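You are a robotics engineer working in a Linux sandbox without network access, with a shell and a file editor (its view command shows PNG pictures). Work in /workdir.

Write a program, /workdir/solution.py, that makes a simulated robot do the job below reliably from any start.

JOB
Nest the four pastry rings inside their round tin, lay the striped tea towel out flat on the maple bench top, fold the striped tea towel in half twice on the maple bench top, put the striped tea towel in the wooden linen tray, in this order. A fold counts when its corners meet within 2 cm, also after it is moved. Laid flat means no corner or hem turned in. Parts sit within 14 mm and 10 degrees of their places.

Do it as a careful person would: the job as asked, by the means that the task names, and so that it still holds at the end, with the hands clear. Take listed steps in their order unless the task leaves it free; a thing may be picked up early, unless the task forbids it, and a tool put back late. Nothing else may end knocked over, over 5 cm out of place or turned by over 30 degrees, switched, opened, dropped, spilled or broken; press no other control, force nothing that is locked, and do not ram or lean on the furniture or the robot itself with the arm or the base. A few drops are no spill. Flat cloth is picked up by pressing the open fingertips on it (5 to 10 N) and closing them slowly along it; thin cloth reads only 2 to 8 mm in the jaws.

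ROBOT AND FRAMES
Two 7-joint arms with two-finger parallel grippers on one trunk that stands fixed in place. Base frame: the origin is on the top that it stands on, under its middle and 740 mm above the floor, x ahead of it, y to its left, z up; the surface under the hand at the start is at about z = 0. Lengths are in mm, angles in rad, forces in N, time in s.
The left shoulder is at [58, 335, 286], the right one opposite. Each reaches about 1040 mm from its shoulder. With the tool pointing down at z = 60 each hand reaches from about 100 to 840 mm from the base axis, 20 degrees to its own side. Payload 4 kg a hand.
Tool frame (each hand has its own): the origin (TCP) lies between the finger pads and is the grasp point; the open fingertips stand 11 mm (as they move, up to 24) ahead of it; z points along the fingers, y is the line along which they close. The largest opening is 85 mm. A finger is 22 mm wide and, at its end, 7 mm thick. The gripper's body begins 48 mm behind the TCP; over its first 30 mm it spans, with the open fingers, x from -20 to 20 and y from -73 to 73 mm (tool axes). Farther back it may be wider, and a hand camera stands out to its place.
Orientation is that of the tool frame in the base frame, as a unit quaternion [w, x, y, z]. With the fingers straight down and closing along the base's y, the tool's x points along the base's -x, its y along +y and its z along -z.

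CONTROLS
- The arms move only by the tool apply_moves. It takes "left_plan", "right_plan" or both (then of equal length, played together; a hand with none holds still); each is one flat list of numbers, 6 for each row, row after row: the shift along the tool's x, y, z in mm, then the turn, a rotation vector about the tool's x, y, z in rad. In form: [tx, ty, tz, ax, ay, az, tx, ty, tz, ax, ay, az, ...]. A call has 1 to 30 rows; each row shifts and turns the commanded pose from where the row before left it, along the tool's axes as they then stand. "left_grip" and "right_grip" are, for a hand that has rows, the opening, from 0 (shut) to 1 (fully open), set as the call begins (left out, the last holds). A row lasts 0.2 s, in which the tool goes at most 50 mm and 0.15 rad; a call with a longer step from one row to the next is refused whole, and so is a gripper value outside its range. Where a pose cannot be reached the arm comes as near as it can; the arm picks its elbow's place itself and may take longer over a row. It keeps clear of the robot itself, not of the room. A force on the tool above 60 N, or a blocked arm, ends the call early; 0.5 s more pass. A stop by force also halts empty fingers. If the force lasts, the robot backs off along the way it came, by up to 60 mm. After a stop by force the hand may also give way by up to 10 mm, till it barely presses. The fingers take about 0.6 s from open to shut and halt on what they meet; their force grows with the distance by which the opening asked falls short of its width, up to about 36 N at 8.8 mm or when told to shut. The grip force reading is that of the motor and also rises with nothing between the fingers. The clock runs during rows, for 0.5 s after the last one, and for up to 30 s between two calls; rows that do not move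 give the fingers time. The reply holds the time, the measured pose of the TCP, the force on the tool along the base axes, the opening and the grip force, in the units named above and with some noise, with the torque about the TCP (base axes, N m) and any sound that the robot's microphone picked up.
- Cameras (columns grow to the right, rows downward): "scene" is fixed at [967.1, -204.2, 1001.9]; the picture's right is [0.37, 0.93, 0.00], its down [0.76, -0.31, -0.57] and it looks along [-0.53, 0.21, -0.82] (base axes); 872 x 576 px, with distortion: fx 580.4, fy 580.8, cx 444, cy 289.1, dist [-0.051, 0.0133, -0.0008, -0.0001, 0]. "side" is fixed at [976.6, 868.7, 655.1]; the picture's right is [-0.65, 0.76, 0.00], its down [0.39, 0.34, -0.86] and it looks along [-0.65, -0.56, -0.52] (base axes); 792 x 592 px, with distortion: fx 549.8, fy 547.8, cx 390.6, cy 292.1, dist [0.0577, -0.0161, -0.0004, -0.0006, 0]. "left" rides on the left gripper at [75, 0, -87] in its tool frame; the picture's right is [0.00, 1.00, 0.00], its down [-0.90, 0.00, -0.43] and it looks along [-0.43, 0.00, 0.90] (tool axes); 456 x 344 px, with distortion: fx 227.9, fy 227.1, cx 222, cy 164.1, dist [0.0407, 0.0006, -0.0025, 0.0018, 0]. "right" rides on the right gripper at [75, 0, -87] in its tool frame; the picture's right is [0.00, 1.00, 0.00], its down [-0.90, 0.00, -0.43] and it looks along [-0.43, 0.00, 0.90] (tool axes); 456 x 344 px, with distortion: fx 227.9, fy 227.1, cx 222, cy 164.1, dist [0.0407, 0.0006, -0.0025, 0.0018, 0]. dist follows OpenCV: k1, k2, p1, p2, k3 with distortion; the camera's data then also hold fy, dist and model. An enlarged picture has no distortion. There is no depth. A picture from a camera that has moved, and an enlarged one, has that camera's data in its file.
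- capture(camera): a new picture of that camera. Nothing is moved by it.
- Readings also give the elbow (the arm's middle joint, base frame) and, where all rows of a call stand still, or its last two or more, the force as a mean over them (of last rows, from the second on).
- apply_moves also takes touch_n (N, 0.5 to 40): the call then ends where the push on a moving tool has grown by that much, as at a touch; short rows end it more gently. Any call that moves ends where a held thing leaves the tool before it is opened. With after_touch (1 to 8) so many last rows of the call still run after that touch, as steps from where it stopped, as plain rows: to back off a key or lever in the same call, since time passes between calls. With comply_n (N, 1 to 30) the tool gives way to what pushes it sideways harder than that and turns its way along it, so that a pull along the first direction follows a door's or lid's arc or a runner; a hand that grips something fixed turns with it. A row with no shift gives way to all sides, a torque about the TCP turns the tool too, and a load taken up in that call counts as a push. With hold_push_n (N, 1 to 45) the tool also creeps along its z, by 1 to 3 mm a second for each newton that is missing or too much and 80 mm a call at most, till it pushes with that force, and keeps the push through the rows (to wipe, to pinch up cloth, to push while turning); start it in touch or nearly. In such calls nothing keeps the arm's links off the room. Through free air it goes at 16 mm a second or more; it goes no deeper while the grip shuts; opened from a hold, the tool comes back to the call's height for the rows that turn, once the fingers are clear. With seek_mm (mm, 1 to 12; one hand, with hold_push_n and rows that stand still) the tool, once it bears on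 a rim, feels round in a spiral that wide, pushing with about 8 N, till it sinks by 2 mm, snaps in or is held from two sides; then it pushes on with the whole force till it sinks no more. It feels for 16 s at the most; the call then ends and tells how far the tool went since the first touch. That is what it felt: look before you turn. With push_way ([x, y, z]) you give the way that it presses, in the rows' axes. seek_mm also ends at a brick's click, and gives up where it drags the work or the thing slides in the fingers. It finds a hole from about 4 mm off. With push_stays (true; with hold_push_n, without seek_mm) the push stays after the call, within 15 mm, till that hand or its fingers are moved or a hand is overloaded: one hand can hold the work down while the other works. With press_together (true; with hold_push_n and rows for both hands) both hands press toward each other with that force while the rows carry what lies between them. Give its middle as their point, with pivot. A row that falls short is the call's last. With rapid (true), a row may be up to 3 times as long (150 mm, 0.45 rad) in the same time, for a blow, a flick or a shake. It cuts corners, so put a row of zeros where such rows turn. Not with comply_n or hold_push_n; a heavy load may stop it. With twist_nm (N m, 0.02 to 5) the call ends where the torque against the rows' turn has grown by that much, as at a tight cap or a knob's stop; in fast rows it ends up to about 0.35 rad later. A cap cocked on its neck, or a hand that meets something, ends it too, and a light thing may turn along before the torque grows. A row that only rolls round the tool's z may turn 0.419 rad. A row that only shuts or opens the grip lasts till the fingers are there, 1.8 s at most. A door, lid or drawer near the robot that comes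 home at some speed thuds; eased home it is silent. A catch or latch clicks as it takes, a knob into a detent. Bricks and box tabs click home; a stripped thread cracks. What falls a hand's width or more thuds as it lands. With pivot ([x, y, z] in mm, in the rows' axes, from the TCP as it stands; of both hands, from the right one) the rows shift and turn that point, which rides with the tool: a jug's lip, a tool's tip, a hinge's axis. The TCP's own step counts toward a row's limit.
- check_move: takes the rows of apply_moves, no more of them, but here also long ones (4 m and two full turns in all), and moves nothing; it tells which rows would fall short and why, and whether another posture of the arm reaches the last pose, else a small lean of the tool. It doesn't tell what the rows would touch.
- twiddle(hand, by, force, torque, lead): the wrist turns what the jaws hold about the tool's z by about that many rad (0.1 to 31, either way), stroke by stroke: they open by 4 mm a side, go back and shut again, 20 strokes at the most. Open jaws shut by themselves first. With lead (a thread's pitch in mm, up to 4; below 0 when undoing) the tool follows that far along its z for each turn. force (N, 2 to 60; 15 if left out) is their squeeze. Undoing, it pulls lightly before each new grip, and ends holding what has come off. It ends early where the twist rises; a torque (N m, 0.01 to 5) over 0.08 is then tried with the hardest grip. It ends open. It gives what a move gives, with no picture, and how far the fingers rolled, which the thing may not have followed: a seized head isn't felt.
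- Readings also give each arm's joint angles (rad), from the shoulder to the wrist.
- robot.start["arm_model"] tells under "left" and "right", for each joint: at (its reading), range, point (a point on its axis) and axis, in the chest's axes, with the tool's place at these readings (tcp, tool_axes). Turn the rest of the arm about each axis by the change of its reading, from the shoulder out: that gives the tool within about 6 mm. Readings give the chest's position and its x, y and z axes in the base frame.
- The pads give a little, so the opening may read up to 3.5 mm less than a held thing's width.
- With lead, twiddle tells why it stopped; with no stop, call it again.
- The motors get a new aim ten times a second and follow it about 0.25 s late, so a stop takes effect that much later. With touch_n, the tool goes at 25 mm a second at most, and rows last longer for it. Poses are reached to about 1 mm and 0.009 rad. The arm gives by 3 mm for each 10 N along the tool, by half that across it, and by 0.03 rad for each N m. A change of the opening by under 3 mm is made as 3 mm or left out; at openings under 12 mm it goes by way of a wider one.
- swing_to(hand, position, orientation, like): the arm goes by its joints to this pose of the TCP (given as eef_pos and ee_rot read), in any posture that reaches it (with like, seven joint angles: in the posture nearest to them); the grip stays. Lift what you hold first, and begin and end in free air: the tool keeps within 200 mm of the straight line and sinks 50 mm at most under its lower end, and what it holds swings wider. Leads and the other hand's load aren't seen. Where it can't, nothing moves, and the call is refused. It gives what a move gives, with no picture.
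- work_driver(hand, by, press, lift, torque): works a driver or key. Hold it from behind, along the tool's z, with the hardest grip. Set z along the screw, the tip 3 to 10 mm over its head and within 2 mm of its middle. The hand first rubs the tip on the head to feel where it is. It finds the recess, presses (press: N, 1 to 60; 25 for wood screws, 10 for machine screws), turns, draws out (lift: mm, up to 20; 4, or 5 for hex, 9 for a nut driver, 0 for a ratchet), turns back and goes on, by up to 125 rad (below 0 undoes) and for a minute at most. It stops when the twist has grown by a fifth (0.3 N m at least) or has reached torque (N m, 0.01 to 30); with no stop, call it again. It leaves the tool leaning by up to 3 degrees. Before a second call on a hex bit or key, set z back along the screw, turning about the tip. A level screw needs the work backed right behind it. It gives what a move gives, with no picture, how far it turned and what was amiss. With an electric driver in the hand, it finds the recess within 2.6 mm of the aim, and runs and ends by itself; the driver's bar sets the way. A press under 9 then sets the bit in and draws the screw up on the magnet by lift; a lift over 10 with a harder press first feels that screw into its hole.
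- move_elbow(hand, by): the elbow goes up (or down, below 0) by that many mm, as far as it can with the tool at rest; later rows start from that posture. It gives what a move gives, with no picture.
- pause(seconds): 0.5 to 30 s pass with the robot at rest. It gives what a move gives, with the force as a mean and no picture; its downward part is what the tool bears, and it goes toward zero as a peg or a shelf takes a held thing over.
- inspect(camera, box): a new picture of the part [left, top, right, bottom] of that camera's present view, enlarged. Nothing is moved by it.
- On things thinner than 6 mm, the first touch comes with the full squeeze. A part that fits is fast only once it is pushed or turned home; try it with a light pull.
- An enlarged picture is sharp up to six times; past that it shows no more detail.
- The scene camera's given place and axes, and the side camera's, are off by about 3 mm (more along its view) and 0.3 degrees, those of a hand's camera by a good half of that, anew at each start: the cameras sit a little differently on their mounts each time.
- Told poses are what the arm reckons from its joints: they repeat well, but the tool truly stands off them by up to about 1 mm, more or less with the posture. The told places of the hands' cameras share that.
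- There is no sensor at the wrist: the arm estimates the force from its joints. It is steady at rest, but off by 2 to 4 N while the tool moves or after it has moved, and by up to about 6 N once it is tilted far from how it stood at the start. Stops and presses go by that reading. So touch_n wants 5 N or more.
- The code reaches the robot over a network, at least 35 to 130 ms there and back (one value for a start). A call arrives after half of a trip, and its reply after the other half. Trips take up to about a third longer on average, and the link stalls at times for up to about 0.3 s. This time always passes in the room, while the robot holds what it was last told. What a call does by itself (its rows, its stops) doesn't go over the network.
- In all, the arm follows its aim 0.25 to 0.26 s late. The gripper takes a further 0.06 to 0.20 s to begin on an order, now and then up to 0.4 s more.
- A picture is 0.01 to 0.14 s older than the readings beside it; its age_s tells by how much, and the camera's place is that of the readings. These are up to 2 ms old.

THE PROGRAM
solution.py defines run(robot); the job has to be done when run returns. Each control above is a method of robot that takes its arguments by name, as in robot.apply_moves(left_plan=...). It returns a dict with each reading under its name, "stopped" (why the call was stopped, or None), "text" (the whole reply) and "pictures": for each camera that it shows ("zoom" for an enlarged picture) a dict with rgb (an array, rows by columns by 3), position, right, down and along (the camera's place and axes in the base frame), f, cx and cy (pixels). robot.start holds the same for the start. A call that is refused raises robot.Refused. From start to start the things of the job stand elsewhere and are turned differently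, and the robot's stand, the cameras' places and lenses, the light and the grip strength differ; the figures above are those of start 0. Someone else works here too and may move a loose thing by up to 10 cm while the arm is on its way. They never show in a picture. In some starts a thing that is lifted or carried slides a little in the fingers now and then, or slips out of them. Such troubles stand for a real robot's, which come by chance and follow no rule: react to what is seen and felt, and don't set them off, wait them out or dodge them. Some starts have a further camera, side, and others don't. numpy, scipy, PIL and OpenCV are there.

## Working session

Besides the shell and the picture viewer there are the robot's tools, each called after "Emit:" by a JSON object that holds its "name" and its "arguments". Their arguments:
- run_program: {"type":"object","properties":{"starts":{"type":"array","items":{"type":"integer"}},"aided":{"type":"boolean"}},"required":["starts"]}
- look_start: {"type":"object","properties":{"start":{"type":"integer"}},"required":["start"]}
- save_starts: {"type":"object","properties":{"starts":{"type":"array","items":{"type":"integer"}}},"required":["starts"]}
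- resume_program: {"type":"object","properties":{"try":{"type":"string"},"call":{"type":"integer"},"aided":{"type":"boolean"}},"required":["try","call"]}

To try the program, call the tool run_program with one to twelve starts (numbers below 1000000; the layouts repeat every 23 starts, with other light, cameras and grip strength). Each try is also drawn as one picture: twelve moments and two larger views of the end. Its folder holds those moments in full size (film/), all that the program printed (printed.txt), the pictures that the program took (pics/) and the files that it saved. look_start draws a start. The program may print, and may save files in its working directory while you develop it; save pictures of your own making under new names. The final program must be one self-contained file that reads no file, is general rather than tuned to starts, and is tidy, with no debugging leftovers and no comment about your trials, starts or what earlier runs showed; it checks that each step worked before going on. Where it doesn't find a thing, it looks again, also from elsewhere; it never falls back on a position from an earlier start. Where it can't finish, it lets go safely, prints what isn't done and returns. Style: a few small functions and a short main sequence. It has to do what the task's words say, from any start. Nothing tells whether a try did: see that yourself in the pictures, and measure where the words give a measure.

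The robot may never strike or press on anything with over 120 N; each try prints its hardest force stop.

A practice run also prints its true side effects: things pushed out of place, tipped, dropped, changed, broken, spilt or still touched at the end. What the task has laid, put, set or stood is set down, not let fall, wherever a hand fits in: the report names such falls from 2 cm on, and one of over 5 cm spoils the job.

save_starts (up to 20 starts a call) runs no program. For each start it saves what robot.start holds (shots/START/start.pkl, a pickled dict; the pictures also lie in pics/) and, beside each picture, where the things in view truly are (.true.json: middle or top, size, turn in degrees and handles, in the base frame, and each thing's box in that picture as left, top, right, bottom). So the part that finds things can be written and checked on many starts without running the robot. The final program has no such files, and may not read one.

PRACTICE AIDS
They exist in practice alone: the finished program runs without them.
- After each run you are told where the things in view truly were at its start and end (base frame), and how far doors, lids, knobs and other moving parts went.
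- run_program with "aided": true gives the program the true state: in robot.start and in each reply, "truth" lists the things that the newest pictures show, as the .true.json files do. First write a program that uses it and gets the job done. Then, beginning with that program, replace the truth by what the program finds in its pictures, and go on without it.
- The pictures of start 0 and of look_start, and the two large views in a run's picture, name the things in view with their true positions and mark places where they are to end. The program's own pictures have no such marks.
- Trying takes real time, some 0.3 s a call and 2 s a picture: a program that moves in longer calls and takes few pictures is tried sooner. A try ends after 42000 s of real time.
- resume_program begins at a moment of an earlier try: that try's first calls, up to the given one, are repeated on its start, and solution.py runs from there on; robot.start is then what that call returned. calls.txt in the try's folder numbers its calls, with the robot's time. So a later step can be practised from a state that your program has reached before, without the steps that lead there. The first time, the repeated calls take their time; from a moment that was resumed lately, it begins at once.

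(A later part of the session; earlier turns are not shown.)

```bash
cd /workdir && cat runs/070_start143/log.txt | cut -c1-260 | tail -40; cat runs/070_start143/printed.txt | tail -5
```

```text
[45|394]    mv l[379,200,26] F[2,0,8] w9.7/20.7 j[0.2,0.7,-0.2] r[370,20,26] F[3,3,11] w7.7/18.4 j[0.3,1.0,-0.9] 1
[46|395]    mv l[376,202,40] F[-1,-2,-2] w8.8/18.8 j[0.2,0.7,-0.3] r[369,17,38] F[0,2,1] w6.8/17.2 j[0.3,1.0,-0.9] 1
[46|395] PINCH l8.8/19 r6.8/17 
[47|395] STATE T0 open 0.19 top 52 pairs 27,9 all 30 [[282,-11,10],[255,-8,10],[256,-9,5],[255,-1,1]]
[48|400]    mv l[487,-25,43] F[-3,1,0] w8.4/17.9 j[0.4,0.9,-0.6] r[301,-25,45] F[1,0,1] w6.4/15.8 j[0.6,0.6,-0.4] 18
[49|400] STATE T2 w8.4,6.4 open 0.19 top 55 pairs 30,10 all 34 [[270,54,10],[275,84,10],[274,82,6],[282,84,1]]
[50|404]    mv l[486,-209,45] F[-1,1,-1] w6.8/14.1 j[0.2,1.2,-0.8] r[301,-209,44] F[3,0,1] w6.4/15.6 j[0.8,0.8,-0.1] 15
[51|404] STATE T3 w6.8,6.4 open 0.17 top 57 pairs 29,7 all 33 [[272,-144,16],[281,-116,16],[282,-116,11],[288,-117,7]]
[52|406]    mv l[487,-224,42] F[-2,1,2] w6.8/14.5 j[0.8,1.2,-0.2] r[301,-225,39] F[1,1,1] w6.4/15.2 j[0.2,0.5,-0.3] 5
[53|406] STATE T4 w6.8,6.4 open 0.18 top 54 pairs 38,7 all 40 [[272,-147,16],[285,-111,16],[286,-111,11],[291,-113,7]]
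[54|407]    mv l[487,-224,40] F[-1,1,-1] w39.6/0.1 j[0.8,1.2,-0.2] r[301,-225,38] F[0,1,0] w40.5/0.0 j[0.2,0.5,-0.3] 1
[55|408]    mv l[487,-224,109] F[-2,0,-2] w39.6/0.1 j[0.9,1.2,-0.2] r[301,-224,109] F[0,0,-1] w40.5/0.0 j[-0.1,0.3,-0.6] 3
[57|409]    mv l[486,-224,120] F[-1,0,0] w39.6/0.0 j[0.9,1.2,-0.2] 1
[58|414]    mv l[300,639,330] F[-1,0,-1] w85.1/0.2 j[-0.6,0.2,0.5] 19
[59|415]    mv r[302,-225,121] F[0,0,0] w40.5/0.0 j[-0.1,0.3,-0.6] 1
[60|418]    mv r[402,-291,423] F[0,-1,-1] w85.1/0.1 j[-0.5,0.1,-0.7] 8
[61|418] < measure_wooden Rect([394.0, -206.0] 0.0 [320, 260]) TRUE [[393.00,-206.00,15.00],0]
[62|421]    mv l[299,641,331] F[-2,0,0] w85.1/0.2 j[-0.6,0.2,0.5] r[395,-206,306] F[1,1,-1] w85.1/0.1 j[-0.3,0.2,-0.7] 5
[63|421] SEEN open 0.25 top 28 area 0.25 miss [4,4,1,6] len [245,167,231,146] pairs 38,8 all 40 T [[274,-144,16],[287,-108,16],[287,-108,12],[293,-110,7]] S [[525,-136],[282,-106],[278,-273],[509,-281]]
[63|421] STEP smooth_crease
[64|426]    mv l[480,-196,41] F[-2,1,-1] w20.5/0.0 j[0.8,1.1,-0.2] r[308,-172,40] F[0,1,-1] w20.5/0.1 j[0.3,0.6,-0.4] 22
[65|428]    mv l[480,-195,33] F[-2,2,7] w20.5/0.1 j[0.8,1.1,-0.2] r[308,-172,34] F[0,-1,8] w20.9/0.2 j[0.3,0.6,-0.4] 5
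[66|429]    mv l[481,-200,33] F[-2,3,6] w28.4/0.0 j[0.8,1.2,-0.2] r[308,-176,34] F[0,2,4] w28.8/0.1 j[0.3,0.6,-0.4] 1
[67|430]    mv l[480,-203,32] F[-1,1,6] w38.1/0.2 j[0.8,1.2,-0.2] r[307,-180,33] F[0,2,4] w37.6/0.3 j[0.3,0.6,-0.3] 1
[68|432]    mv l[480,-207,31] F[0,3,4] w46.4/0.0 j[0.8,1.2,-0.2] r[306,-184,32] F[0,4,4] w46.0/0.2 j[0.3,0.6,-0.3] 1
[69|433]    mv l[479,-212,29] F[-2,2,5] w54.8/0.5 j[0.8,1.2,-0.2] r[306,-188,31] F[1,1,4] w52.4/1.4 j[0.3,0.6,-0.3] 1
[70|434]    mv l[478,-216,28] F[0,1,3] w62.7/0.1 j[0.9,1.2,-0.2] r[305,-194,29] F[2,2,-2] w63.1/0.0 j[0.3,0.6,-0.3] 1
[71|436]    mv l[477,-220,25] F[-1,1,2] w71.9/0.6 j[0.9,1.2,-0.2] r[304,-197,27] F[2,2,-1] w71.5/0.2 j[0.3,0.6,-0.3] 1
[72|437]    mv l[476,-224,23] F[-2,1,0] w80.1/0.4 j[0.9,1.2,-0.2] r[304,-202,24] F[0,3,0] w80.7/0.7 j[0.3,0.6,-0.3] 1
[73|438]    mv l[476,-224,92] F[0,0,-2] w80.1/0.0 j[0.9,1.2,-0.2] r[304,-202,94] F[-1,0,-2] w80.3/0.0 j[0.0,0.4,-0.6] 3
[74|439]    mv l[476,-225,120] F[-2,0,0] w80.1/0.0 j[0.9,1.1,-0.2] 1
[75|445]    mv l[299,639,330] F[0,0,0] w84.7/0.1 j[-0.5,0.2,0.5] 19
[76|445]    mv r[304,-202,120] F[0,0,-2] w80.3/0.0 j[-0.1,0.3,-0.7] 1
[77|448]    mv r[403,-289,424] F[1,-1,0] w85.1/0.1 j[-0.5,0.1,-0.7] 8
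[78|448] < measure_wooden Rect([394.0, -206.0] 0.0 [320, 260]) TRUE [[393.00,-206.00,15.00],0]
[79|451]    mv l[300,641,330] F[-2,0,0] w84.7/0.0 j[-0.5,0.2,0.5] r[394,-206,306] F[0,0,0] w85.1/0.1 j[-0.3,0.2,-0.8] 5
[80|451] SEEN open 0.26 top 29 area 0.26 miss [3,6,0,2] len [245,176,227,161] pairs 40,7 all 42 T [[273,-153,17],[286,-115,16],[286,-115,11],[292,-117,7]] S [[522,-144],[279,-113],[275,-288],[502,-303]]
[80|451] < top_shortfall -23.22
[80|451] PRINT the towel did not stay folded in the tray
[80|451] real 725.92
```

Emit:
{"name": "save_starts", "arguments": {"starts": [200]}}

```text
shots/200: start.pkl, pics/000_scene.true.json, pics/000_right.true.json, pics/000_left.true.json, pics/000_side.true.json
```

View /workdir/runs/070_start143/film.png

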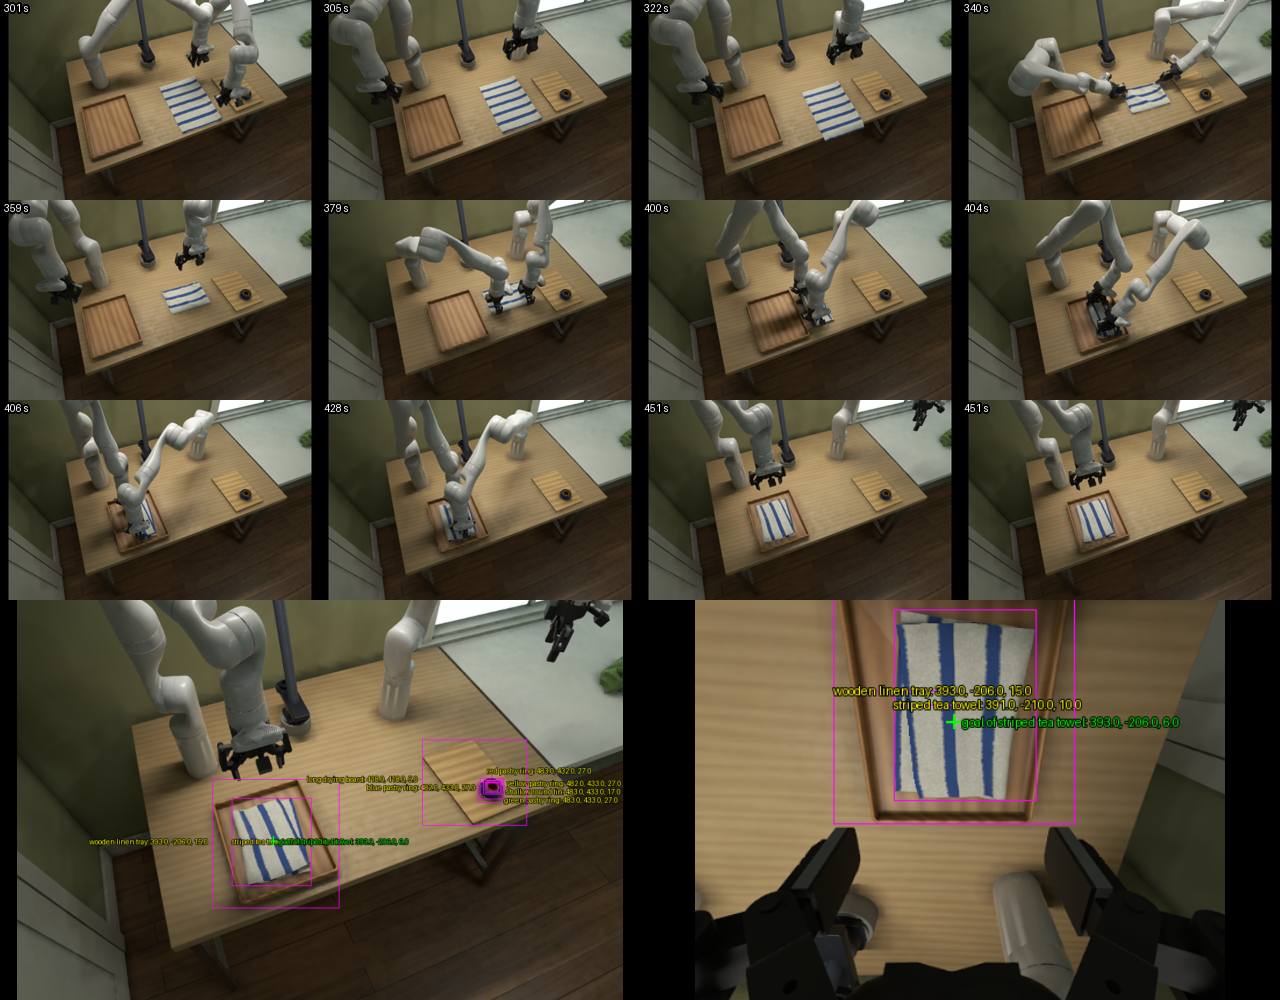

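```bash
cd /workdir && cat src/50_towel.py src/80_main.py
```

```text
# ---------------------------------------------------------------- handling cloth

Pinch = namedtuple("Pinch", "opening force thinnest thickest")  # with the openings that tell of a good hold

CORNER_PINCHES = (Pinch(56, 8, 1.75, 7), Pinch(62, 10, 1.4, 7))
SHEET_PINCH, CREASE_PINCH = Pinch(42, 8, 1.4, 7), Pinch(80, 8, 4, 16)
CORNER_INSET = 42


def level_lean(hand, at, yaw):
    """The lean that the arm needs at a place on the bench, taken so that both fingertips stay level."""
    out = at - SHOULDERS[hand][:2]
    share = heading(yaw) @ unit(out)
    return heading(yaw) * least_lean(norm(out), 0) / np.copysign(max(abs(share), 0.5), share)


def bear_down(bot, hands, opening, force, **options):
    """Push until each hand bears on the cloth with this force, or sinks no more."""
    for _ in range(4):
        before = {hand: bot.pose(hand).at[2] for hand in hands}
        bot.grip(dict.fromkeys(hands, opening), 5, hold_push_n=force, **options)
        if all(bot.load(hand) > force - 2 or bot.pose(hand).at[2] > before[hand] - 0.5 for hand in hands):
            return


def press(bot, spots, opening, force, lean=(0, 0), height=6, **options):
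    """Set the open fingertips on cloth that lies so high, and press; spots give each hand's place and yaw."""
    bot.follow({hand: [fingertips(hand, at, 80, yaw, opening)]
                + [fingertips(hand, at, z, yaw, opening, level_lean(hand, at, yaw) + lean) for z in (height + 14, height)]
                for hand, (at, yaw) in spots.items()}, grips=dict.fromkeys(spots, opening))
    bear_down(bot, spots, opening, force, **options)


def slant_for(drop, opening):
    """The lean that puts one fingertip so much lower than the other."""
    return drop / (opening + 7)


def work_fingers(bot, stills, first, last, force, drop=0):
    """Close or open the fingers slowly along the cloth.

    Each hand's `still` points to a finger that stays put; the other one keeps lower than that by `drop`."""
    openings = np.linspace(first, last, 1 + max(5, int(np.ceil(abs(first - last) / 9.5))))
    for before, after in zip(openings, openings[1:]):
        ways = {}
        for hand, still in stills.items():
            pose, more = bot.pose(hand), slant_for(drop, after) - slant_for(drop, before)
            axes = turned(-more * at_height(across(still), 0)) @ pose.axes
            tips = tips_of(pose, before) + at_height(still, 0) * (before - after) / 2
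            ways[hand] = [Pose(tips - tip_length(before) * axes[:, 2], axes)]
        bot.send(bot.route(ways, 48), dict.fromkeys(stills, after), hold_push_n=force)


def shut_and_lift(bot, hands, kind):
    """Gives the hands without a good hold."""
    bot.grip(dict.fromkeys(hands, 0))
    for _ in range(2):
        jammed = [hand for hand in hands if bot.opening(hand) > kind.thickest]
        if jammed:
            bot.shift(dict.fromkeys(jammed, 2 * UP), grips={hand: bot.opening(hand) + 5 for hand in jammed})
            bot.grip(dict.fromkeys(jammed, 0))
    bot.shift(dict.fromkeys(hands, 18 * UP))
    return [hand for hand in hands if not bot.has_cloth(hand) or bot.opening(hand) < kind.thinnest]


def gather(bot, hands, kind):
    """Push up a ridge between the pressing fingers and take it; gives the hands without a good hold."""
    work_fingers(bot, dict.fromkeys(hands, (0, 0)), kind.opening, max(kind.thickest, 9), kind.force)
    bot.shift(dict.fromkeys(hands, 5 * UP))
    return shut_and_lift(bot, hands, kind)


def pinch(bot, spots, kind, **options):
    press(bot, spots, kind.opening, kind.force, **options)
    return gather(bot, list(spots), kind)


def unpinch(bot, stills, opening):
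    """Stroke the ridges flat that the lowered fingers hold, and let go."""
    bear_down(bot, stills, 0, 8)
    work_fingers(bot, stills, 4, opening, 8)
    bot.shift(dict.fromkeys(stills, 70 * UP))


def pinch_corners(bot, corners, inset=CORNER_INSET, **options):
    """Take corners, each given with its direction into the cloth; the fingers close along that."""
    for deeper, kind in zip((0, 12), CORNER_PINCHES):
        empty = pinch(bot, {hand: (tip + (inset + deeper) * inward, bearing(inward) - SIDE[hand] * np.pi / 2)
                            for hand, (tip, inward) in corners.items()}, kind, **options)
        corners = {hand: corners[hand] for hand in empty}
        if not corners:
            return
    raise Trouble("the fingers did not get hold of a corner of the towel")


def carry(bot, hold, way, step=48, rest=0, lean=None):
    """Move hands as one through places, heights and turns; the hold gives each hand's offset and yaw."""
    bot.follow({hand: [fingertips(hand, at + rotated(offset, turn), z, yaw + turn, 0, lean) for at, z, turn in way]
                for hand, (offset, yaw) in hold.items()}, step, rest=rest)
    if not all(map(bot.has_cloth, hold)):
        raise Trouble("the towel slipped out of the fingers")


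def release(bot, hands, opening=40):
    bot.grip(dict.fromkeys(hands, opening))
    bot.shift(dict.fromkeys(hands, 70 * UP), 25)


def abreast(span, splay=0.0):
    """The hold of hands side by side, turned so that the cloth leads off forward (splay above 0) or backward."""
    return {hand: (np.array([0, SIDE[hand] * span / 2]), -np.pi + SIDE[hand] * splay) for hand in HANDS}


def spots_of(hold, at, turn=0.0):
    return {hand: (at + rotated(offset, turn), yaw + turn) for hand, (offset, yaw) in hold.items()}


def stretch(bot, at, z, splay, least, most):
    """Draw the hands apart until the cloth between them is taut; gives their span."""
    def span():
        return norm(tips_of(bot.pose("left")) - tips_of(bot.pose("right")))

    carry(bot, abreast(min(span() - 10, least), splay), [(at, z, 0)])
    stopped = bot.shift({hand: [0, SIDE[hand] * (most - span()) / 2, 0] for hand in HANDS}, 3.5, touch_n=6)
    if stopped and "as much as was asked" not in stopped:
        raise Trouble(stopped)
    return span() - 6


def slide_cloth(bot, span, start, goal, widen):
    """Press on cloth with both hands and slide it from one place and turn to another, smoothing it sideways."""
    press(bot, spots_of(abreast(span), *start), 40, 8)
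    bot.send(bot.route({hand: [fingertips(hand, at, tips_of(bot.pose(hand), 40)[2], yaw, 40, level_lean(hand, at, yaw))]
                        for hand, (at, yaw) in spots_of(abreast(span + widen), *goal).items()}, 8), hold_push_n=8)
    bot.shift(dict.fromkeys(HANDS, 8 * UP))
    release(bot, HANDS, 50)


def see_towel(bot, hand, at, distance=480, size=(400, 640), z=2, others=None):
    """The towel from above; the view widens and moves on if it isn't there."""
    others = [other for other in HANDS if other != hand] if others is None else others
    for aside in (0, 150, -150):
        cloth = find_cloth(look_down(bot, hand, np.add(at, (0, aside)), distance, size, others), z)
        if cloth:
            return cloth
        distance, size = 520, (500, 800)
    raise Trouble("the towel is nowhere to be seen")


def set_cloth_down(bot, y):
    """Lower what the hands still hold onto the free stretch of the bench, and let go of it."""
    for _ in range(2):
        tips = {hand: tips_of(bot.pose(hand)) for hand in HANDS if bot.has_cloth(hand)}
        if tips:
            with suppress(Trouble):
                bot.park([hand for hand in HANDS if hand not in tips])
            middle = np.mean(list(tips.values()), 0)
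            hold = {hand: (0.95 * (tips[hand] - middle)[:2], lean_and_yaw(hand, bot.pose(hand))[1]) for hand in tips}
            with suppress(Trouble):
                carry(bot, hold, [(middle[:2], max(middle[2], 240), 0), ((340, y), 240, 0), ((470, y), 25, 0)], 35)
                release(bot, hold)
    for hand in filter(bot.has_cloth, HANDS):
        with suppress(Trouble):
            bot.feel(hand, (25 - tips_of(bot.pose(hand))[2]) * UP, 5)
        release(bot, [hand])
    with suppress(Trouble):
        bot.park(HANDS)


# ---------------------------------------------------------------- spreading the towel

FLAT_X = BENCH_FRONT - 16 - TOWEL_SHORT / 2  # the middle of the flat towel


def trail(bot, holder, y):
    """Let the towel hang from one hand and draw it across the bench; gives its tail, which is always a corner."""
    hold, side = {holder: (np.zeros(2), -np.pi)}, SIDE[holder]
    end = np.array([400, y + 215 * side])
    for lower in (0, 130, 230):
        way = [((x, y + aside * side), z - lower, 0)
               for x, aside, z in ((420, -185, 555), (410, -30, 420), (400, 120, 310), (400, 215, 290))]
        carry(bot, hold, [((430, y + 30 * side), 330, 0), way[0]], rest=3)
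        carry(bot, hold, way[1:], rest=1)
        cloth = find_cloth(look_down(bot, OTHER[holder], (410, y - 110 * side), 300, (260, 300)), 2)
        if cloth and norm(cloth.outline - end).max() > 200:
            tip, inward = cloth_tip(cloth, norm(cloth.outline - end))
            return tip, unit(inward + unit(end - tip))
        bot.park([OTHER[holder]])
    raise Trouble("the towel hangs in a bundle")


def take_diagonal(bot, y):
    """Pass the towel from hand to hand by its tail until the hands hold opposite corners; gives their span."""
    holder = next(filter(bot.has_cloth, HANDS))
    try:
        for _ in range(8):
            if bot.has_cloth(OTHER[holder]):
                release(bot, [OTHER[holder]])
            bot.park([OTHER[holder]])
            pinch_corners(bot, {OTHER[holder]: trail(bot, holder, y)}, CORNER_INSET - 4)
            span = stretch(bot, (360, y - 10), 320, 0, 380, 490)
            if span > 360:
                return span
            holder = OTHER[holder]
        raise Trouble("the towel stays tangled")
    except Trouble:
        set_cloth_down(bot, y)
        raise


def take_long_hem(bot, span, y):
    """Lay the towel down as two flaps behind its diagonal, and move one hand on to the upper flap's corner."""
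    hold = abreast(span - 14)
    carry(bot, hold, [((260, y - 10), 315, 0)], rest=4)
    carry(bot, hold, [((x, y - 10), z, 0) for x, z in ((290, 240), (430, 120), (530, 50))], 35)
    overlap = np.array([450, y - 10])
    flaps = find_cloth(bot.look("scene", at_height(rect_outline(Rect(overlap, 0, (300, 400))), 10)), 10)
    hand = "left" if flaps and np.prod(stripe_direction(flaps, overlap, 55)) < 0 else "right"
    carry(bot, {hand: hold[hand]}, [((530, y - 10 - 20 * SIDE[hand]), 25, 0)])
    release(bot, [hand])
    cloth = see_towel(bot, hand, (370, y - 10 + 60 * SIDE[hand]), 400, (340, 400), others=())
    pinch_corners(bot, {hand: cloth_tip(cloth, cloth.outline @ unit([-1, 0.35 * SIDE[hand]]))})


def lay_inward(bot, y):
    """Draw the towel in over the bench's edge, which smooths its far part, and set the held corners down."""
    hold = abreast(stretch(bot, (420, y), 330, np.pi / 4, 350, 430), np.pi / 4)
    carry(bot, hold, [((620, y), 320, 0)], rest=2)
    carry(bot, hold, [((x, y), z, 0) for x, z in ((610, 180), (450, 60), (315, 40), (325, 6))], 35)
    unpinch(bot, {hand: heading(-SIDE[hand] * np.pi / 4) for hand in HANDS}, 62)


def corner_of(sheet, k):
    corner = sheet.corners[k]
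    return corner, unit(unit(sheet.hems[k] - corner) + unit(sheet.hems[k - 1] - corner))


def lay_outward(bot, y):
    """Draw the towel outward until the held corners hang free beyond the bench's edge."""
    hold = abreast(stretch(bot, (420, y), 330, -np.pi / 4, 350, 430), -np.pi / 4)
    carry(bot, hold, [((220, y), 335, 0)], rest=3)
    carry(bot, hold, [((x, y), z, 0) for x, z in ((330, 275), (440, 160), (550, 50), (BENCH_FRONT + 25, 8))], 35)
    release(bot, HANDS)


def draw_into_place(bot, sheet, y):
    """Slide the towel by its near part, pressing well behind a hem that may be turned in."""
    near, turn = sheet.corners[1:3].mean(0), bearing(sheet.corners[1] - sheet.corners[2]) - np.pi / 2
    inset = 32 if sheet.missing[1:3].max() < 10 else 55
    slide_cloth(bot, 320, (near + inset * heading(turn), turn), (np.array([FLAT_X - TOWEL_SHORT / 2 + inset, y]), 0), 8)


def smooth_corner(bot, sheet, k):
    """Stroke a pleat out of a corner by opening the fingers over it."""
    hand, (corner, inward), missing = HANDS[k // 2], corner_of(sheet, k), min(sheet.missing[k], 22)
    press(bot, {hand: (corner + (missing + 33) * inward, easy_yaw(hand, corner, bearing(inward) + np.pi / 2))}, 36, 7)
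    work_fingers(bot, {hand: inward}, 36, 52 + missing, 7)
    bot.shift({hand: 60 * UP})


def lies_open(sheet):
    """Whether the towel lies as one sheet, with its length across the bench."""
    return (cloth_area(sheet.cloth) > 0.58 * TOWEL_LONG * TOWEL_SHORT and all(side_lengths(sheet) > (200, 390) * 2)
            and abs(stripe_direction(sheet.cloth, sheet.hems.mean(0), 100)[1]) > 0.9)


def lies_square(sheet, size, slack):
    return sheet.missing.max() < slack and np.abs(side_lengths(sheet) - np.tile(size, 2)).max() < slack + 3


def lay_anew(bot, sheet, y):
    """Take the open towel by its better long hem and draw it out behind that."""
    if sheet.missing[[0, 3]].max() < max(sheet.missing[1:3].max(), 9):
        pinch_corners(bot, {"left": corner_of(sheet, 0), "right": corner_of(sheet, 3)})
        lay_outward(bot, y)
    else:
        pinch_corners(bot, {"left": corner_of(sheet, 1), "right": corner_of(sheet, 2)})
        lay_inward(bot, y)


def spread_towel(bot, y):
    """Gives the towel once it lies flat in its place."""
    draws, relays, strokes = 2, 1, 1
    while bot.has_time():
        if any(map(bot.has_cloth, HANDS)):
            take_long_hem(bot, take_diagonal(bot, y), y)
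            lay_inward(bot, y)
            draws, relays, strokes = 2, 3, 0
        sheet = fit_sheet(see_towel(bot, "left", (FLAT_X, y)))
        is_open, is_flat = lies_open(sheet), lies_square(sheet, (TOWEL_SHORT, TOWEL_LONG), 10)
        overhangs = np.any((sheet.corners[[0, 3], 0] > BENCH_FRONT - 3) & (side_lengths(sheet)[::2] < TOWEL_SHORT - 6))
        if is_open and draws and (overhangs or is_flat and norm(sheet.hems.mean(0) - (FLAT_X, y)) > 30):
            draw_into_place(bot, sheet, y)
            draws -= 1
        elif is_open and is_flat:
            return sheet
        elif is_open and strokes and 8 < sheet.missing.max() < 25:
            smooth_corner(bot, sheet, np.argmax(sheet.missing))
            strokes -= 1
        elif is_open and relays and min(sheet.missing[[0, 3]].max(), sheet.missing[1:3].max()) < 18:
            lay_anew(bot, sheet, y)
            draws, relays, strokes = 2, relays - 1, 1
        else:
            pinch_corners(bot, {"left": free_corner(sheet.cloth, y)})
    raise Trouble("the towel would not lie flat")


# ---------------------------------------------------------------- folding the towel

DOUBLED_SIZE, FOLDED_SIZE = (TOWEL_SHORT + 3, TOWEL_LONG / 2), (TOWEL_SHORT / 2 + 2, TOWEL_LONG / 2 + 3)
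FIRST_FOLD_BIAS = (0, -3.2)  # the upper layer tends to come out longer
OVERHANG = 34


class Misfold(Trouble):
    """The corners of a fold do not meet; the topmost of them is the one to take the towel up by."""

    def __init__(self, text, corner):
        super().__init__(text)
        self.corner = corner


def stripe_inset(sheet):
    """How far the flat towel's first stripe runs from its far hem, which ends up on top of both folds."""
    near, far = sheet.hems[[1, 3]]
    return first_stripe(sheet.cloth, far, unit(near - far)) - (norm(far - near) - TOWEL_SHORT) / 2 - 1


def top_shortfall(sheet, k, stripe):
    """How far the top layer ends short of those under it at corner k, as its stripe tells."""
    beside = sheet.corners[k] + 30 * unit(sheet.corners[k - 1] - sheet.corners[k])
    return first_stripe(sheet.cloth, beside, unit(sheet.corners[k + 1] - sheet.corners[k])) - stripe


def hold_along(a, b, insets):
    """The middle between the left hand near a and the right one near b, and their hold on a ridge that joins them."""
    a, b, yaw = a + insets[0] * unit(b - a), b + insets[1] * unit(a - b), bearing(a - b) - np.pi
    return (a + b) / 2, {"left": ((a - b) / 2, yaw), "right": ((b - a) / 2, yaw)}


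def fold_across(bot, sheet, y):
    """Lift the towel by the line between its long hems' middles, and draw it to the left while laying it down doubled."""
    middle, length = np.array([FLAT_X, y]), TOWEL_LONG / 2
    far, near = sheet.hems[[3, 1]] + FIRST_FOLD_BIAS
    at, hold = hold_along(far, near, (18, 18))
    if pinch(bot, spots_of(hold, at), SHEET_PINCH):
        raise Trouble("the fingers did not get hold of the towel's middle")
    carry(bot, hold, [(at, 0.7 * length, 0)], 30)
    way = [(middle + (0, length / 2 - 10 - behind), z, -bearing(far - near))
           for behind, z in ((length + 35, length + 20), (length + 25, length), (25, 22), (0, 9))]
    carry(bot, hold, way[:1], 35, rest=4)
    carry(bot, hold, way[1:], 25)
    release(bot, hold, 24)
    sheet = fit_sheet(see_towel(bot, "left", middle, 480, (400, 340), 5))
    if not lies_square(sheet, DOUBLED_SIZE, 12):
        raise Misfold("the corners of the first fold do not meet", corner_of(sheet, 2))
    return sheet


def edge_grip(hand, at, z, share=0.0):
    """The pose that holds cloth by its faces from the hand's own side, this far on in turning it toward the robot."""
    side, lean, swivel, roll = SIDE[hand], 1.15 - 0.3 * share, 0.25 - 0.1 * share, 2.8 * share
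    return fingertips(hand, at, z, -np.pi - side * (roll + swivel), 0, rotated((0, -side * lean), -side * swivel))


def push_over_edge(bot, sheet, y):
    """Slide the doubled towel until its far hems overhang; gives where each hand is to take them and lay them."""
    far, turn = sheet.corners[[0, 3]].mean(0), bearing(sheet.hems[3] - sheet.hems[1])
    length, places = side_lengths(sheet)[::2].mean(), {}
    slide_cloth(bot, 170, (far - 55 * heading(turn), turn), (np.array([BENCH_FRONT + OVERHANG - 55, y]), 0), 0)
    corners = fit_sheet(see_towel(bot, "left", (430, y), 480, (400, 340), 5)).corners
    for hand, (far, near) in zip(HANDS, corners[[[0, 1], [3, 2]]]):
        out, reach = unit(far - near), max(length - 13, BENCH_FRONT + 15 - near[0])
        if reach > length - 4 or near[0] + reach > BENCH_FRONT + 35:
            raise Trouble("the towel did not slide to the bench's edge")
        places[hand] = [near + along * out - (0, SIDE[hand] * 23) for along in (reach, length - reach + 2)]
    return places


def take_far_hems(bot, spots):
    bot.follow({hand: [edge_grip(hand, at + (10, SIDE[hand] * 50), z) for z in (90, -3)] for hand, at in spots.items()},
               grips=dict.fromkeys(HANDS, 56))
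    bot.follow({hand: [edge_grip(hand, at, -3)] for hand, at in spots.items()}, 12)
    bot.follow({hand: [edge_grip(hand, at, 2)] for hand, at in spots.items()}, grips=dict.fromkeys(HANDS, 16))
    bot.grip(dict.fromkeys(HANDS, 0))


def withdraw(bot):
    bot.grip(dict.fromkeys(HANDS, 14))
    backs = {hand: shifted(bot.pose(hand), -45 * bot.pose(hand).axes[:, 2]) for hand in HANDS}
    bot.follow({hand: [back, shifted(back, 70 * UP)] for hand, back in backs.items()}, 15)


def fold_along(bot, sheet, y, stripe):
    """Take both layers by their far corners, beyond the bench's edge, and turn them over onto the near corners."""
    places = push_over_edge(bot, sheet, y)
    take_far_hems(bot, {hand: start for hand, (start, _) in places.items()})
    if all(map(bot.has_cloth, HANDS)):
        bot.follow({hand: [edge_grip(hand, start + (goal - start) * (1 - np.cos(np.pi * share)) / 2,
                                     3 + 15 * share + 110 * np.sin(np.pi * share), share) for share in np.arange(1, 9) / 8]
                    for hand, (start, goal) in places.items()}, 25)
    withdraw(bot)
    sheet = fit_sheet(see_towel(bot, "left", (360, y), 350, (280, 360), 7))
    if not (lies_square(sheet, FOLDED_SIZE, 12) and -5 < top_shortfall(sheet, 2, stripe) < 17):
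        raise Misfold("the corners of the second fold do not meet", corner_of(sheet, 2))
    return sheet


# ---------------------------------------------------------------- the towel into the tray

FOLDED_HANG = 101  # how far the folded towel trails behind the fingers that hold its crease
TRAY_SLANT = 0.7


def take_crease(bot, sheet):
    """Push the folded edge up against a finger that rests on the towel, so that no layer slides, and take it."""
    at, hold = hold_along(sheet.corners[0], sheet.corners[3], (26, 26))
    inward = across(unit(sheet.corners[0] - sheet.corners[3]))
    opening, force, drop = CREASE_PINCH.opening, CREASE_PINCH.force, 4
    press(bot, spots_of(hold, at + (opening / 2 - 8) * inward), opening, force, slant_for(drop, opening) * inward, 12)
    work_fingers(bot, dict.fromkeys(HANDS, inward), opening, 14, force, drop)
    bot.shift(dict.fromkeys(HANDS, at_height(4 * inward, 0)), grips=dict.fromkeys(HANDS, 0))
    if shut_and_lift(bot, HANDS, CREASE_PINCH):
        raise Trouble("the fingers did not get hold of the folded towel")
    return at + (opening - 15) * inward, hold, inward


def move_folded(bot, sheet, tray):
    """Draw the towel by its crease over the bench and the tray's left wall, so that its layers never hang loose.

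    The pinch draws the top layer in; fingers that slant ahead give it that length back."""
    at, hold, inward = take_crease(bot, sheet)
    way = -rect_axes(tray)[1]
    turn, rim = bearing(way) - bearing(-inward), tray.at - way * (TRAY_SIZE[1] - TRAY_WALL) / 2
    bend, start = at - 110 * inward, rim - 55 * way
    end = tray.at + (FOLDED_HANG - TOWEL_SHORT / 4) * way
    carry(bot, hold, [((1 - t) ** 2 * at + 2 * t * (1 - t) * bend + t ** 2 * start, 20, turn * t)
                      for t in np.linspace(0.2, 1, 5)], 20)
    carry(bot, hold, [(rim + ahead * way, z, turn) for ahead, z in ((-25, 47), (45, 47), (90, 36))]
          + [(end, TRAY_FLOOR + 20, turn)], 20, lean=TRAY_SLANT * way)
    carry(bot, hold, [(end, TRAY_FLOOR + 9, turn)], 20)
    release(bot, hold)


def nudge(bot, sheet, shift, turn):
    """Press on the folded towel near the side that is to lead, and slide it by a shift and a turn about its middle."""
    middle, yaw = sheet.hems.mean(0), bearing(sheet.hems[1] - sheet.hems[3])
    lead = 45 * unit(shift)
    press(bot, {"right": (middle + lead, yaw)}, 60, 8, height=TRAY_FLOOR + 10)
    pose = bot.pose("right")
    goal = Pose(pose.at + at_height(shift + 2 * unit(shift) + rotated(lead, turn) - lead, 0), turned(turn * UP) @ pose.axes)
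    bot.send(bot.route({"right": [goal]}, 5), hold_push_n=8)
    bot.shift({"right": 70 * UP}, 25)


def smooth_crease(bot, sheet):
    """Pin the towel in the tray with one finger of each hand, and stroke its arched crease flat with the other."""
    at, hold = hold_along(sheet.corners[0], sheet.corners[1], (35, 35))
    inward = -across(unit(sheet.corners[0] - sheet.corners[1]))
    press(bot, spots_of(hold, at + 62 * inward), 20, 7, height=TRAY_FLOOR + 10)
    work_fingers(bot, dict.fromkeys(HANDS, -inward), 20, 80, 7)
    bot.shift(dict.fromkeys(HANDS, 70 * UP), 25)


def see_in_tray(bot):
    bot.park(["left"])
    tray = measure_tray(bot)
    return tray, fit_sheet(see_towel(bot, "right", tray.at, 400, (340, 340), TRAY_FLOOR + 7))


def lay_in_tray(bot, sheet, tray, stripe):
    move_folded(bot, sheet, tray)
    tray, sheet = see_in_tray(bot)
    if side_lengths(sheet)[1::2].min() < FOLDED_SIZE[0] - 10:
        smooth_crease(bot, sheet)
        tray, sheet = see_in_tray(bot)
    for _ in range(4):
        if not (lies_square(sheet, FOLDED_SIZE[::-1], 14) and -5 < top_shortfall(sheet, 1, stripe) < 18):
            raise Misfold("the towel did not stay folded in the tray", corner_of(sheet, 1))
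        shift, turn = tray.at - sheet.hems.mean(0), tray.angle - bearing(sheet.hems[3] - sheet.hems[1])
        if norm(shift) < 9 and abs(turn) < 0.12:
            return
        nudge(bot, sheet, shift, turn)
        tray, sheet = see_in_tray(bot)
    raise Trouble("the towel would not lie in the middle of the tray")


def take_up_again(bot, bench, corner):
    """Lift a badly folded towel by its top corner, if that is known, and clear the bench for spreading it."""
    if corner:
        bot.park(["right"])
        pinch_corners(bot, {"left": corner}, height=TRAY_FLOOR + 6)
        carry(bot, {"left": (np.zeros(2), -np.pi)}, [(corner[0], 380, 0), ((420, bench.folding_y + 60), 540, 0)])
    elif not bench.has_room:
        set_cloth_down(bot, bench.folding_y)
    if not bench.has_room:
        bench.make_room()


def put_towel_away(bot, bench):
    corner = None
    for tries_left in reversed(range(8)):
        try:
            take_up_again(bot, bench, corner)
            sheet = spread_towel(bot, bench.middle)
            stripe = stripe_inset(sheet)
            sheet = fold_across(bot, sheet, bench.folding_y)
            sheet = fold_along(bot, sheet, bench.folding_y, stripe)
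            return lay_in_tray(bot, sheet, bench.bring_tray(), stripe)
        except Trouble as trouble:
            if not (tries_left and bot.has_time()):
                set_cloth_down(bot, bench.folding_y)
                raise
            print("Beginning again with the towel:", trouble)
            corner = trouble.corner if isinstance(trouble, Misfold) else None
# ---------------------------------------------------------------- the job

def attempt(steps):
    """Take named steps in order; at the first that fails, print it and those after it as not done."""
    for number, step in enumerate(steps.values()):
        try:
            step()
        except Trouble as trouble:
            print(f"Not done, because {trouble}:", "; ".join(list(steps)[number:]))
            return


def run(robot):
    bot = Bot(robot)
    bench = Bench(bot)
    attempt({"get ready": bot.calibrate,
             "nest the rings in their tin": lambda: nest_rings(bot),
             "lay the towel flat, fold it twice and put it in the tray": lambda: put_towel_away(bot, bench)})
    attempt({"slide the tray back to its place": bench.restore})
    attempt({"take the hands clear": lambda: bot.park(HANDS)})
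```

```bash
cd /workdir && cat runs/070_start143/log.txt | cut -c1-240 | head -62; cat dev/g2.py; cat dev/q6.py
```

```text
[1|306]    mv l[410,106,385] F[0,2,0] w85.1/0.0 j[0.3,0.3,-0.3] r[401,-440,329] F[0,1,-1] w23.5/0.1 j[0.7,0.2,1.3] 2
[2|306] SEEN open 0.5 top 15 area 0.51 miss [0,1,0,2] len [334,236,330,236] pairs 6,10 all 338 T [[560,-2,1],[562,-8,1],[225,-10,6],[224,-1,1]] S [[564,229],[231,229],[228,-7],[559,-7]]
[2|306] < stripe_inset 55.47
[2|306] STEP fold_along
[2|306] STEP push_over_edge
[2|306] STEP slide_cloth
[3|310]    mv l[505,195,27] F[-2,1,-1] w40.0/0.0 j[0.2,0.8,-0.2] r[508,24,26] F[2,1,-2] w40.5/0.0 j[1.1,1.0,0.8] 15
[4|312]    mv l[506,195,24] F[-3,2,8] w40.5/0.3 j[0.2,0.8,-0.2] r[509,26,24] F[1,1,8] w41.1/3.5 j[1.1,1.0,0.8] 5
[5|314]    mv l[555,190,24] F[-4,3,7] w40.5/0.9 j[0.2,0.8,-0.2] r[554,20,24] F[-2,0,6] w38.7/0.7 j[1.0,1.1,0.8] 7
[6|315]    mv l[555,190,28] F[-1,1,0] w40.0/0.0 j[0.2,0.8,-0.2] r[555,18,27] F[1,-1,-3] w38.1/0.0 j[1.0,1.1,0.8] 1
[7|316]    mv l[555,190,28] F[-1,1,0] w49.9/0.1 j[0.2,0.8,-0.2] r[555,19,27] F[1,-1,-3] w49.9/0.0 j[1.0,1.1,0.8] 1
[8|317]    mv l[555,190,98] F[-1,0,1] w49.9/0.0 j[0.1,0.7,-0.2] r[554,18,97] F[2,1,-2] w49.9/0.0 j[1.0,1.0,0.8] 3
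[9|318]    mv l[555,190,120] F[-1,0,-2] w49.9/0.0 j[0.1,0.7,-0.2] r[555,18,120] F[1,0,-1] w49.9/0.2 j[1.0,1.0,0.8] 1
[10|322]    mv l[444,105,384] F[1,1,0] w85.1/0.1 j[0.3,0.3,-0.3] r[402,-439,328] F[3,0,-1] w49.9/0.0 j[0.7,0.2,1.2] 12
[11|322] SEEN open 0.5 top 15 area 0.46 miss [1,1,2,3] len [298,237,306,237] pairs 11,11 all 336 T [[597,-8,-14],[605,-13,-8],[270,-9,6],[269,1,1]] S [[576,224],[279,231],[271,-6],[577,-13]]
[11|322] STEP take_far_hems
[12|326]    mv l[614,271,8] F[0,1,0] w56.1/0.1 j[-0.5,1.5,-0.5] r[606,-62,8] F[1,-1,-3] w56.1/0.1 j[0.2,1.4,0.4] 14
[13|329]    mv l[604,221,6] F[0,-1,0] w56.1/0.0 j[-0.5,1.5,-0.5] r[598,-11,6] F[2,-1,-3] w56.1/0.0 j[0.2,1.4,0.3] 5
[14|330]    mv l[604,222,12] F[1,0,-1] w16.1/0.1 j[-0.5,1.4,-0.5] r[597,-12,12] F[3,-2,-4] w16.5/0.0 j[0.2,1.4,0.3] 1
[15|332]    mv l[604,222,12] F[1,-1,0] w2.9/21.9 j[-0.5,1.4,-0.5] r[598,-12,13] F[2,-2,-1] w2.9/19.1 j[0.2,1.4,0.3] 1
[16|340]    mv l[296,225,34] F[0,0,-1] w2.4/21.6 j[-1.1,1.3,-1.0] r[285,-1,33] F[2,-1,-3] w2.9/18.4 j[-0.2,1.1,-0.8] 24
[16|340] STEP withdraw
[17|341]    mv l[296,225,34] F[1,0,-1] w13.6/0.0 j[-1.1,1.3,-1.0] r[285,-1,32] F[2,-2,-3] w13.6/0.0 j[-0.2,1.1,-0.8] 1
[18|343]    mv l[301,258,134] F[1,0,0] w13.6/0.0 j[-1.3,1.2,-1.4] r[290,-35,132] F[1,-2,-2] w13.6/0.0 j[-0.5,0.9,-1.2] 9
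[19|344]    mv l[301,258,250] F[-2,0,-1] w13.6/0.0 j[-1.4,1.0,-1.7] 3
[20|352]     swing_to
[21|359]    mv l[348,104,256] F[-2,1,0] w85.1/0.0 j[0.0,0.3,-0.8] r[399,-440,330] F[-1,-2,-2] w13.6/0.1 j[-0.9,0.2,-0.7] 30
[22|359] SEEN open 0.26 top 20 area 0.25 miss [3,2,1,4] len [165,232,165,237] pairs 11,10 all 13 T [[275,1,10],[268,-7,11],[269,-8,6],[268,1,1]] S [[444,224],[279,229],[267,-3],[432,-13]]
[22|359] < top_shortfall 7.28
[24|361]    mv r[402,-289,424] F[0,1,0] w85.1/0.1 j[-0.6,0.2,-0.9] 5
[25|361] < measure_wooden Rect([372.0, -344.0] 0.0 [320, 260]) TRUE [[371.00,-344.00,15.00],0]
[25|361] STEP slide_tray
[26|364]    mv r[373,-218,62] F[1,1,1] w29.9/0.1 j[-0.1,0.6,-0.6] 9
[27|366]    mv r[373,-219,39] F[1,0,0] w29.9/0.0 j[-0.0,0.6,-0.5] 5
[28|367]    mv r[373,-218,40] F[1,0,0] w6.8/21.5 j[-0.0,0.6,-0.5] 1
[29|370]    mv r[395,-79,39] F[1,-2,0] w6.8/21.7 j[0.3,0.7,-0.5] 10
[30|372]    mv r[395,-79,39] F[1,-1,0] w23.5/0.0 j[0.3,0.7,-0.5] 1
[31|373]    mv r[395,-79,121] F[1,0,-1] w23.5/0.0 j[0.2,0.6,-0.7] 2
[32|375]    mv r[402,-291,424] F[-1,-1,-1] w85.1/0.0 j[-0.6,0.1,-0.8] 9
[33|375] < measure_wooden Rect([394.0, -206.0] 0.0 [320, 260]) TRUE [[393.00,-206.00,15.00],0]
[33|375] STEP lay_in_tray
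[33|375] STEP move_folded
[34|379]    mv l[410,200,24] F[-1,0,1] w80.3/0.0 j[0.2,0.7,-0.2] r[402,16,25] F[2,2,0] w80.1/0.1 j[0.3,1.0,-0.8] 14
[35|381]    mv l[410,200,15] F[-3,2,4] w80.7/0.5 j[0.2,0.7,-0.2] r[402,16,14] F[0,0,9] w82.1/4.0 j[0.3,1.0,-0.8] 5
[36|383]    mv l[410,200,14] F[-2,2,8] w82.1/3.1 j[0.2,0.7,-0.2] r[402,16,14] F[0,0,7] w82.1/3.2 j[0.3,1.0,-0.8] 5
[37|384]    mv l[410,200,17] F[4,0,13] w71.9/5.6 j[0.2,0.7,-0.2] r[400,17,17] F[4,0,11] w71.9/6.1 j[0.3,1.0,-0.8] 1
[38|385]    mv l[404,200,21] F[0,0,19] w54.8/1.6 j[0.2,0.7,-0.2] r[396,18,20] F[3,0,14] w62.7/3.8 j[0.3,1.0,-0.8] 1
[39|387]    mv l[402,199,22] F[5,-1,14] w49.9/4.7 j[0.2,0.7,-0.2] r[393,18,22] F[5,1,13] w51.3/5.4 j[0.3,1.0,-0.8] 1
[40|388]    mv l[397,200,24] F[5,-1,12] w41.6/3.4 j[0.2,0.7,-0.2] r[387,19,24] F[2,1,17] w41.6/4.6 j[0.3,1.0,-0.8] 1
[41|390]    mv l[393,200,25] F[4,0,12] w33.7/4.1 j[0.2,0.7,-0.2] r[382,19,25] F[1,1,14] w34.8/4.3 j[0.3,1.0,-0.8] 1
[42|391]    mv l[385,200,25] F[0,-1,10] w25.3/1.4 j[0.2,0.7,-0.2] r[380,19,26] F[3,1,13] w24.4/1.4 j[0.3,1.0,-0.9] 1
[43|392]    mv l[385,200,26] F[2,1,8] w14.7/2.9 j[0.2,0.7,-0.2] r[376,19,26] F[4,2,10] w15.2/6.6 j[0.3,1.0,-0.9] 1
[44|394]    mv l[379,200,26] F[2,0,8] w9.7/20.8 j[0.2,0.7,-0.2] r[370,20,26] F[2,3,11] w7.7/18.7 j[0.3,1.0,-0.9] 1
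[45|394]    mv l[379,200,26] F[2,0,8] w9.7/20.7 j[0.2,0.7,-0.2] r[370,20,26] F[3,3,11] w7.7/18.4 j[0.3,1.0,-0.9] 1
[46|395]    mv l[376,202,40] F[-1,-2,-2] w8.8/18.8 j[0.2,0.7,-0.3] r[369,17,38] F[0,2,1] w6.8/17.2 j[0.3,1.0,-0.9] 1
[46|395] PINCH l8.8/19 r6.8/17 
[47|395] STATE T0 open 0.19 top 52 pairs 27,9 all 30 [[282,-11,10],[255,-8,10],[256,-9,5],[255,-1,1]]
[48|400]    mv l[487,-25,43] F[-3,1,0] w8.4/17.9 j[0.4,0.9,-0.6] r[301,-25,45] F[1,0,1] w6.4/15.8 j[0.6,0.6,-0.4] 18
[49|400] STATE T2 w8.4,6.4 open 0.19 top 55 pairs 30,10 all 34 [[270,54,10],[275,84,10],[274,82,6],[282,84,1]]
[50|404]    mv l[486,-209,45] F[-1,1,-1] w6.8/14.1 j[0.2,1.2,-0.8] r[301,-209,44] F[3,0,1] w6.4/15.6 j[0.8,0.8,-0.1] 15
[51|404] STATE T3 w6.8,6.4 open 0.17 top 57 pairs 29,7 all 33 [[272,-144,16],[281,-116,16],[282,-116,11],[288,-117,7]]
[52|406]    mv l[487,-224,42] F[-2,1,2] w6.8/14.5 j[0.8,1.2,-0.2] r[301,-225,39] F[1,1,1] w6.4/15.2 j[0.2,0.5,-0.3] 5

def scene_shot(bot, at, tag, w=260, h=200): snap(bot, 'scene', np.array(at, float), w, h, tag, 400)
def _run(robot):
    bot = resumed(robot); bench = Bench(bot); bench.middle = 105
    global _mf
    mf = _mf
    def mf2(bot, sheet, tray):
        mf(bot, sheet, tray); scene_shot(bot, (*tray.at, 20), 'released', 400, 300)
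    _mf = mf2
    try:
        sheet = fit_sheet(see_towel(bot, "left", (FLAT_X, 105), 480, (400, 340), 5)); stripe = stripe_inset(sheet)
        sheet = fold_along(bot, sheet, 105, stripe); scene_shot(bot, (360, 105, 10), 'folded', 360, 270)
        tray = bench.bring_tray(); lay_in_tray(bot, sheet, tray, stripe); scene_shot(bot, (*tray.at, 20), 'end', 400, 300)
    except Trouble as t: print(t)
    finally: sheet_out('exp', 4)

PATIENCE = 640
for _n in ('push_over_edge', 'take_far_hems', 'withdraw', 'nudge', 'take_up_again', 'smooth_crease', 'lay_anew'): _step(_n)
_trace('top_shortfall', 0); _trace('stripe_inset', 0)
V['aided'] = 1
_fmt0 = _fmt
def _fmt(v): return '' if isinstance(v, (Sheet, Cloth, Bench)) else _fmt0(v)
_carry3 = carry
def carry(bot, hold, way, step=48, rest=0, lean=None):
    if V.get('tray') == 1: state(bot, 'T0'); V['tray'] = 2
    _carry3(bot, hold, way, step, rest, lean)
    if V.get('tray'): state(bot, f"T{V['tray']} w{bot.opening('left')},{bot.opening('right')}"); V['tray'] += 1
_mf = move_folded
def move_folded(*a):
    V['tray'] = 1
    try: _mf(*a)
    finally: V['tray'] = 0
_nudge = nudge
def nudge(bot, sheet, shift, turn): log('NUDGE', shift, np.degrees(turn)); _nudge(bot, sheet, shift, turn)
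```

View /workdir/runs/070_start143/exp.png

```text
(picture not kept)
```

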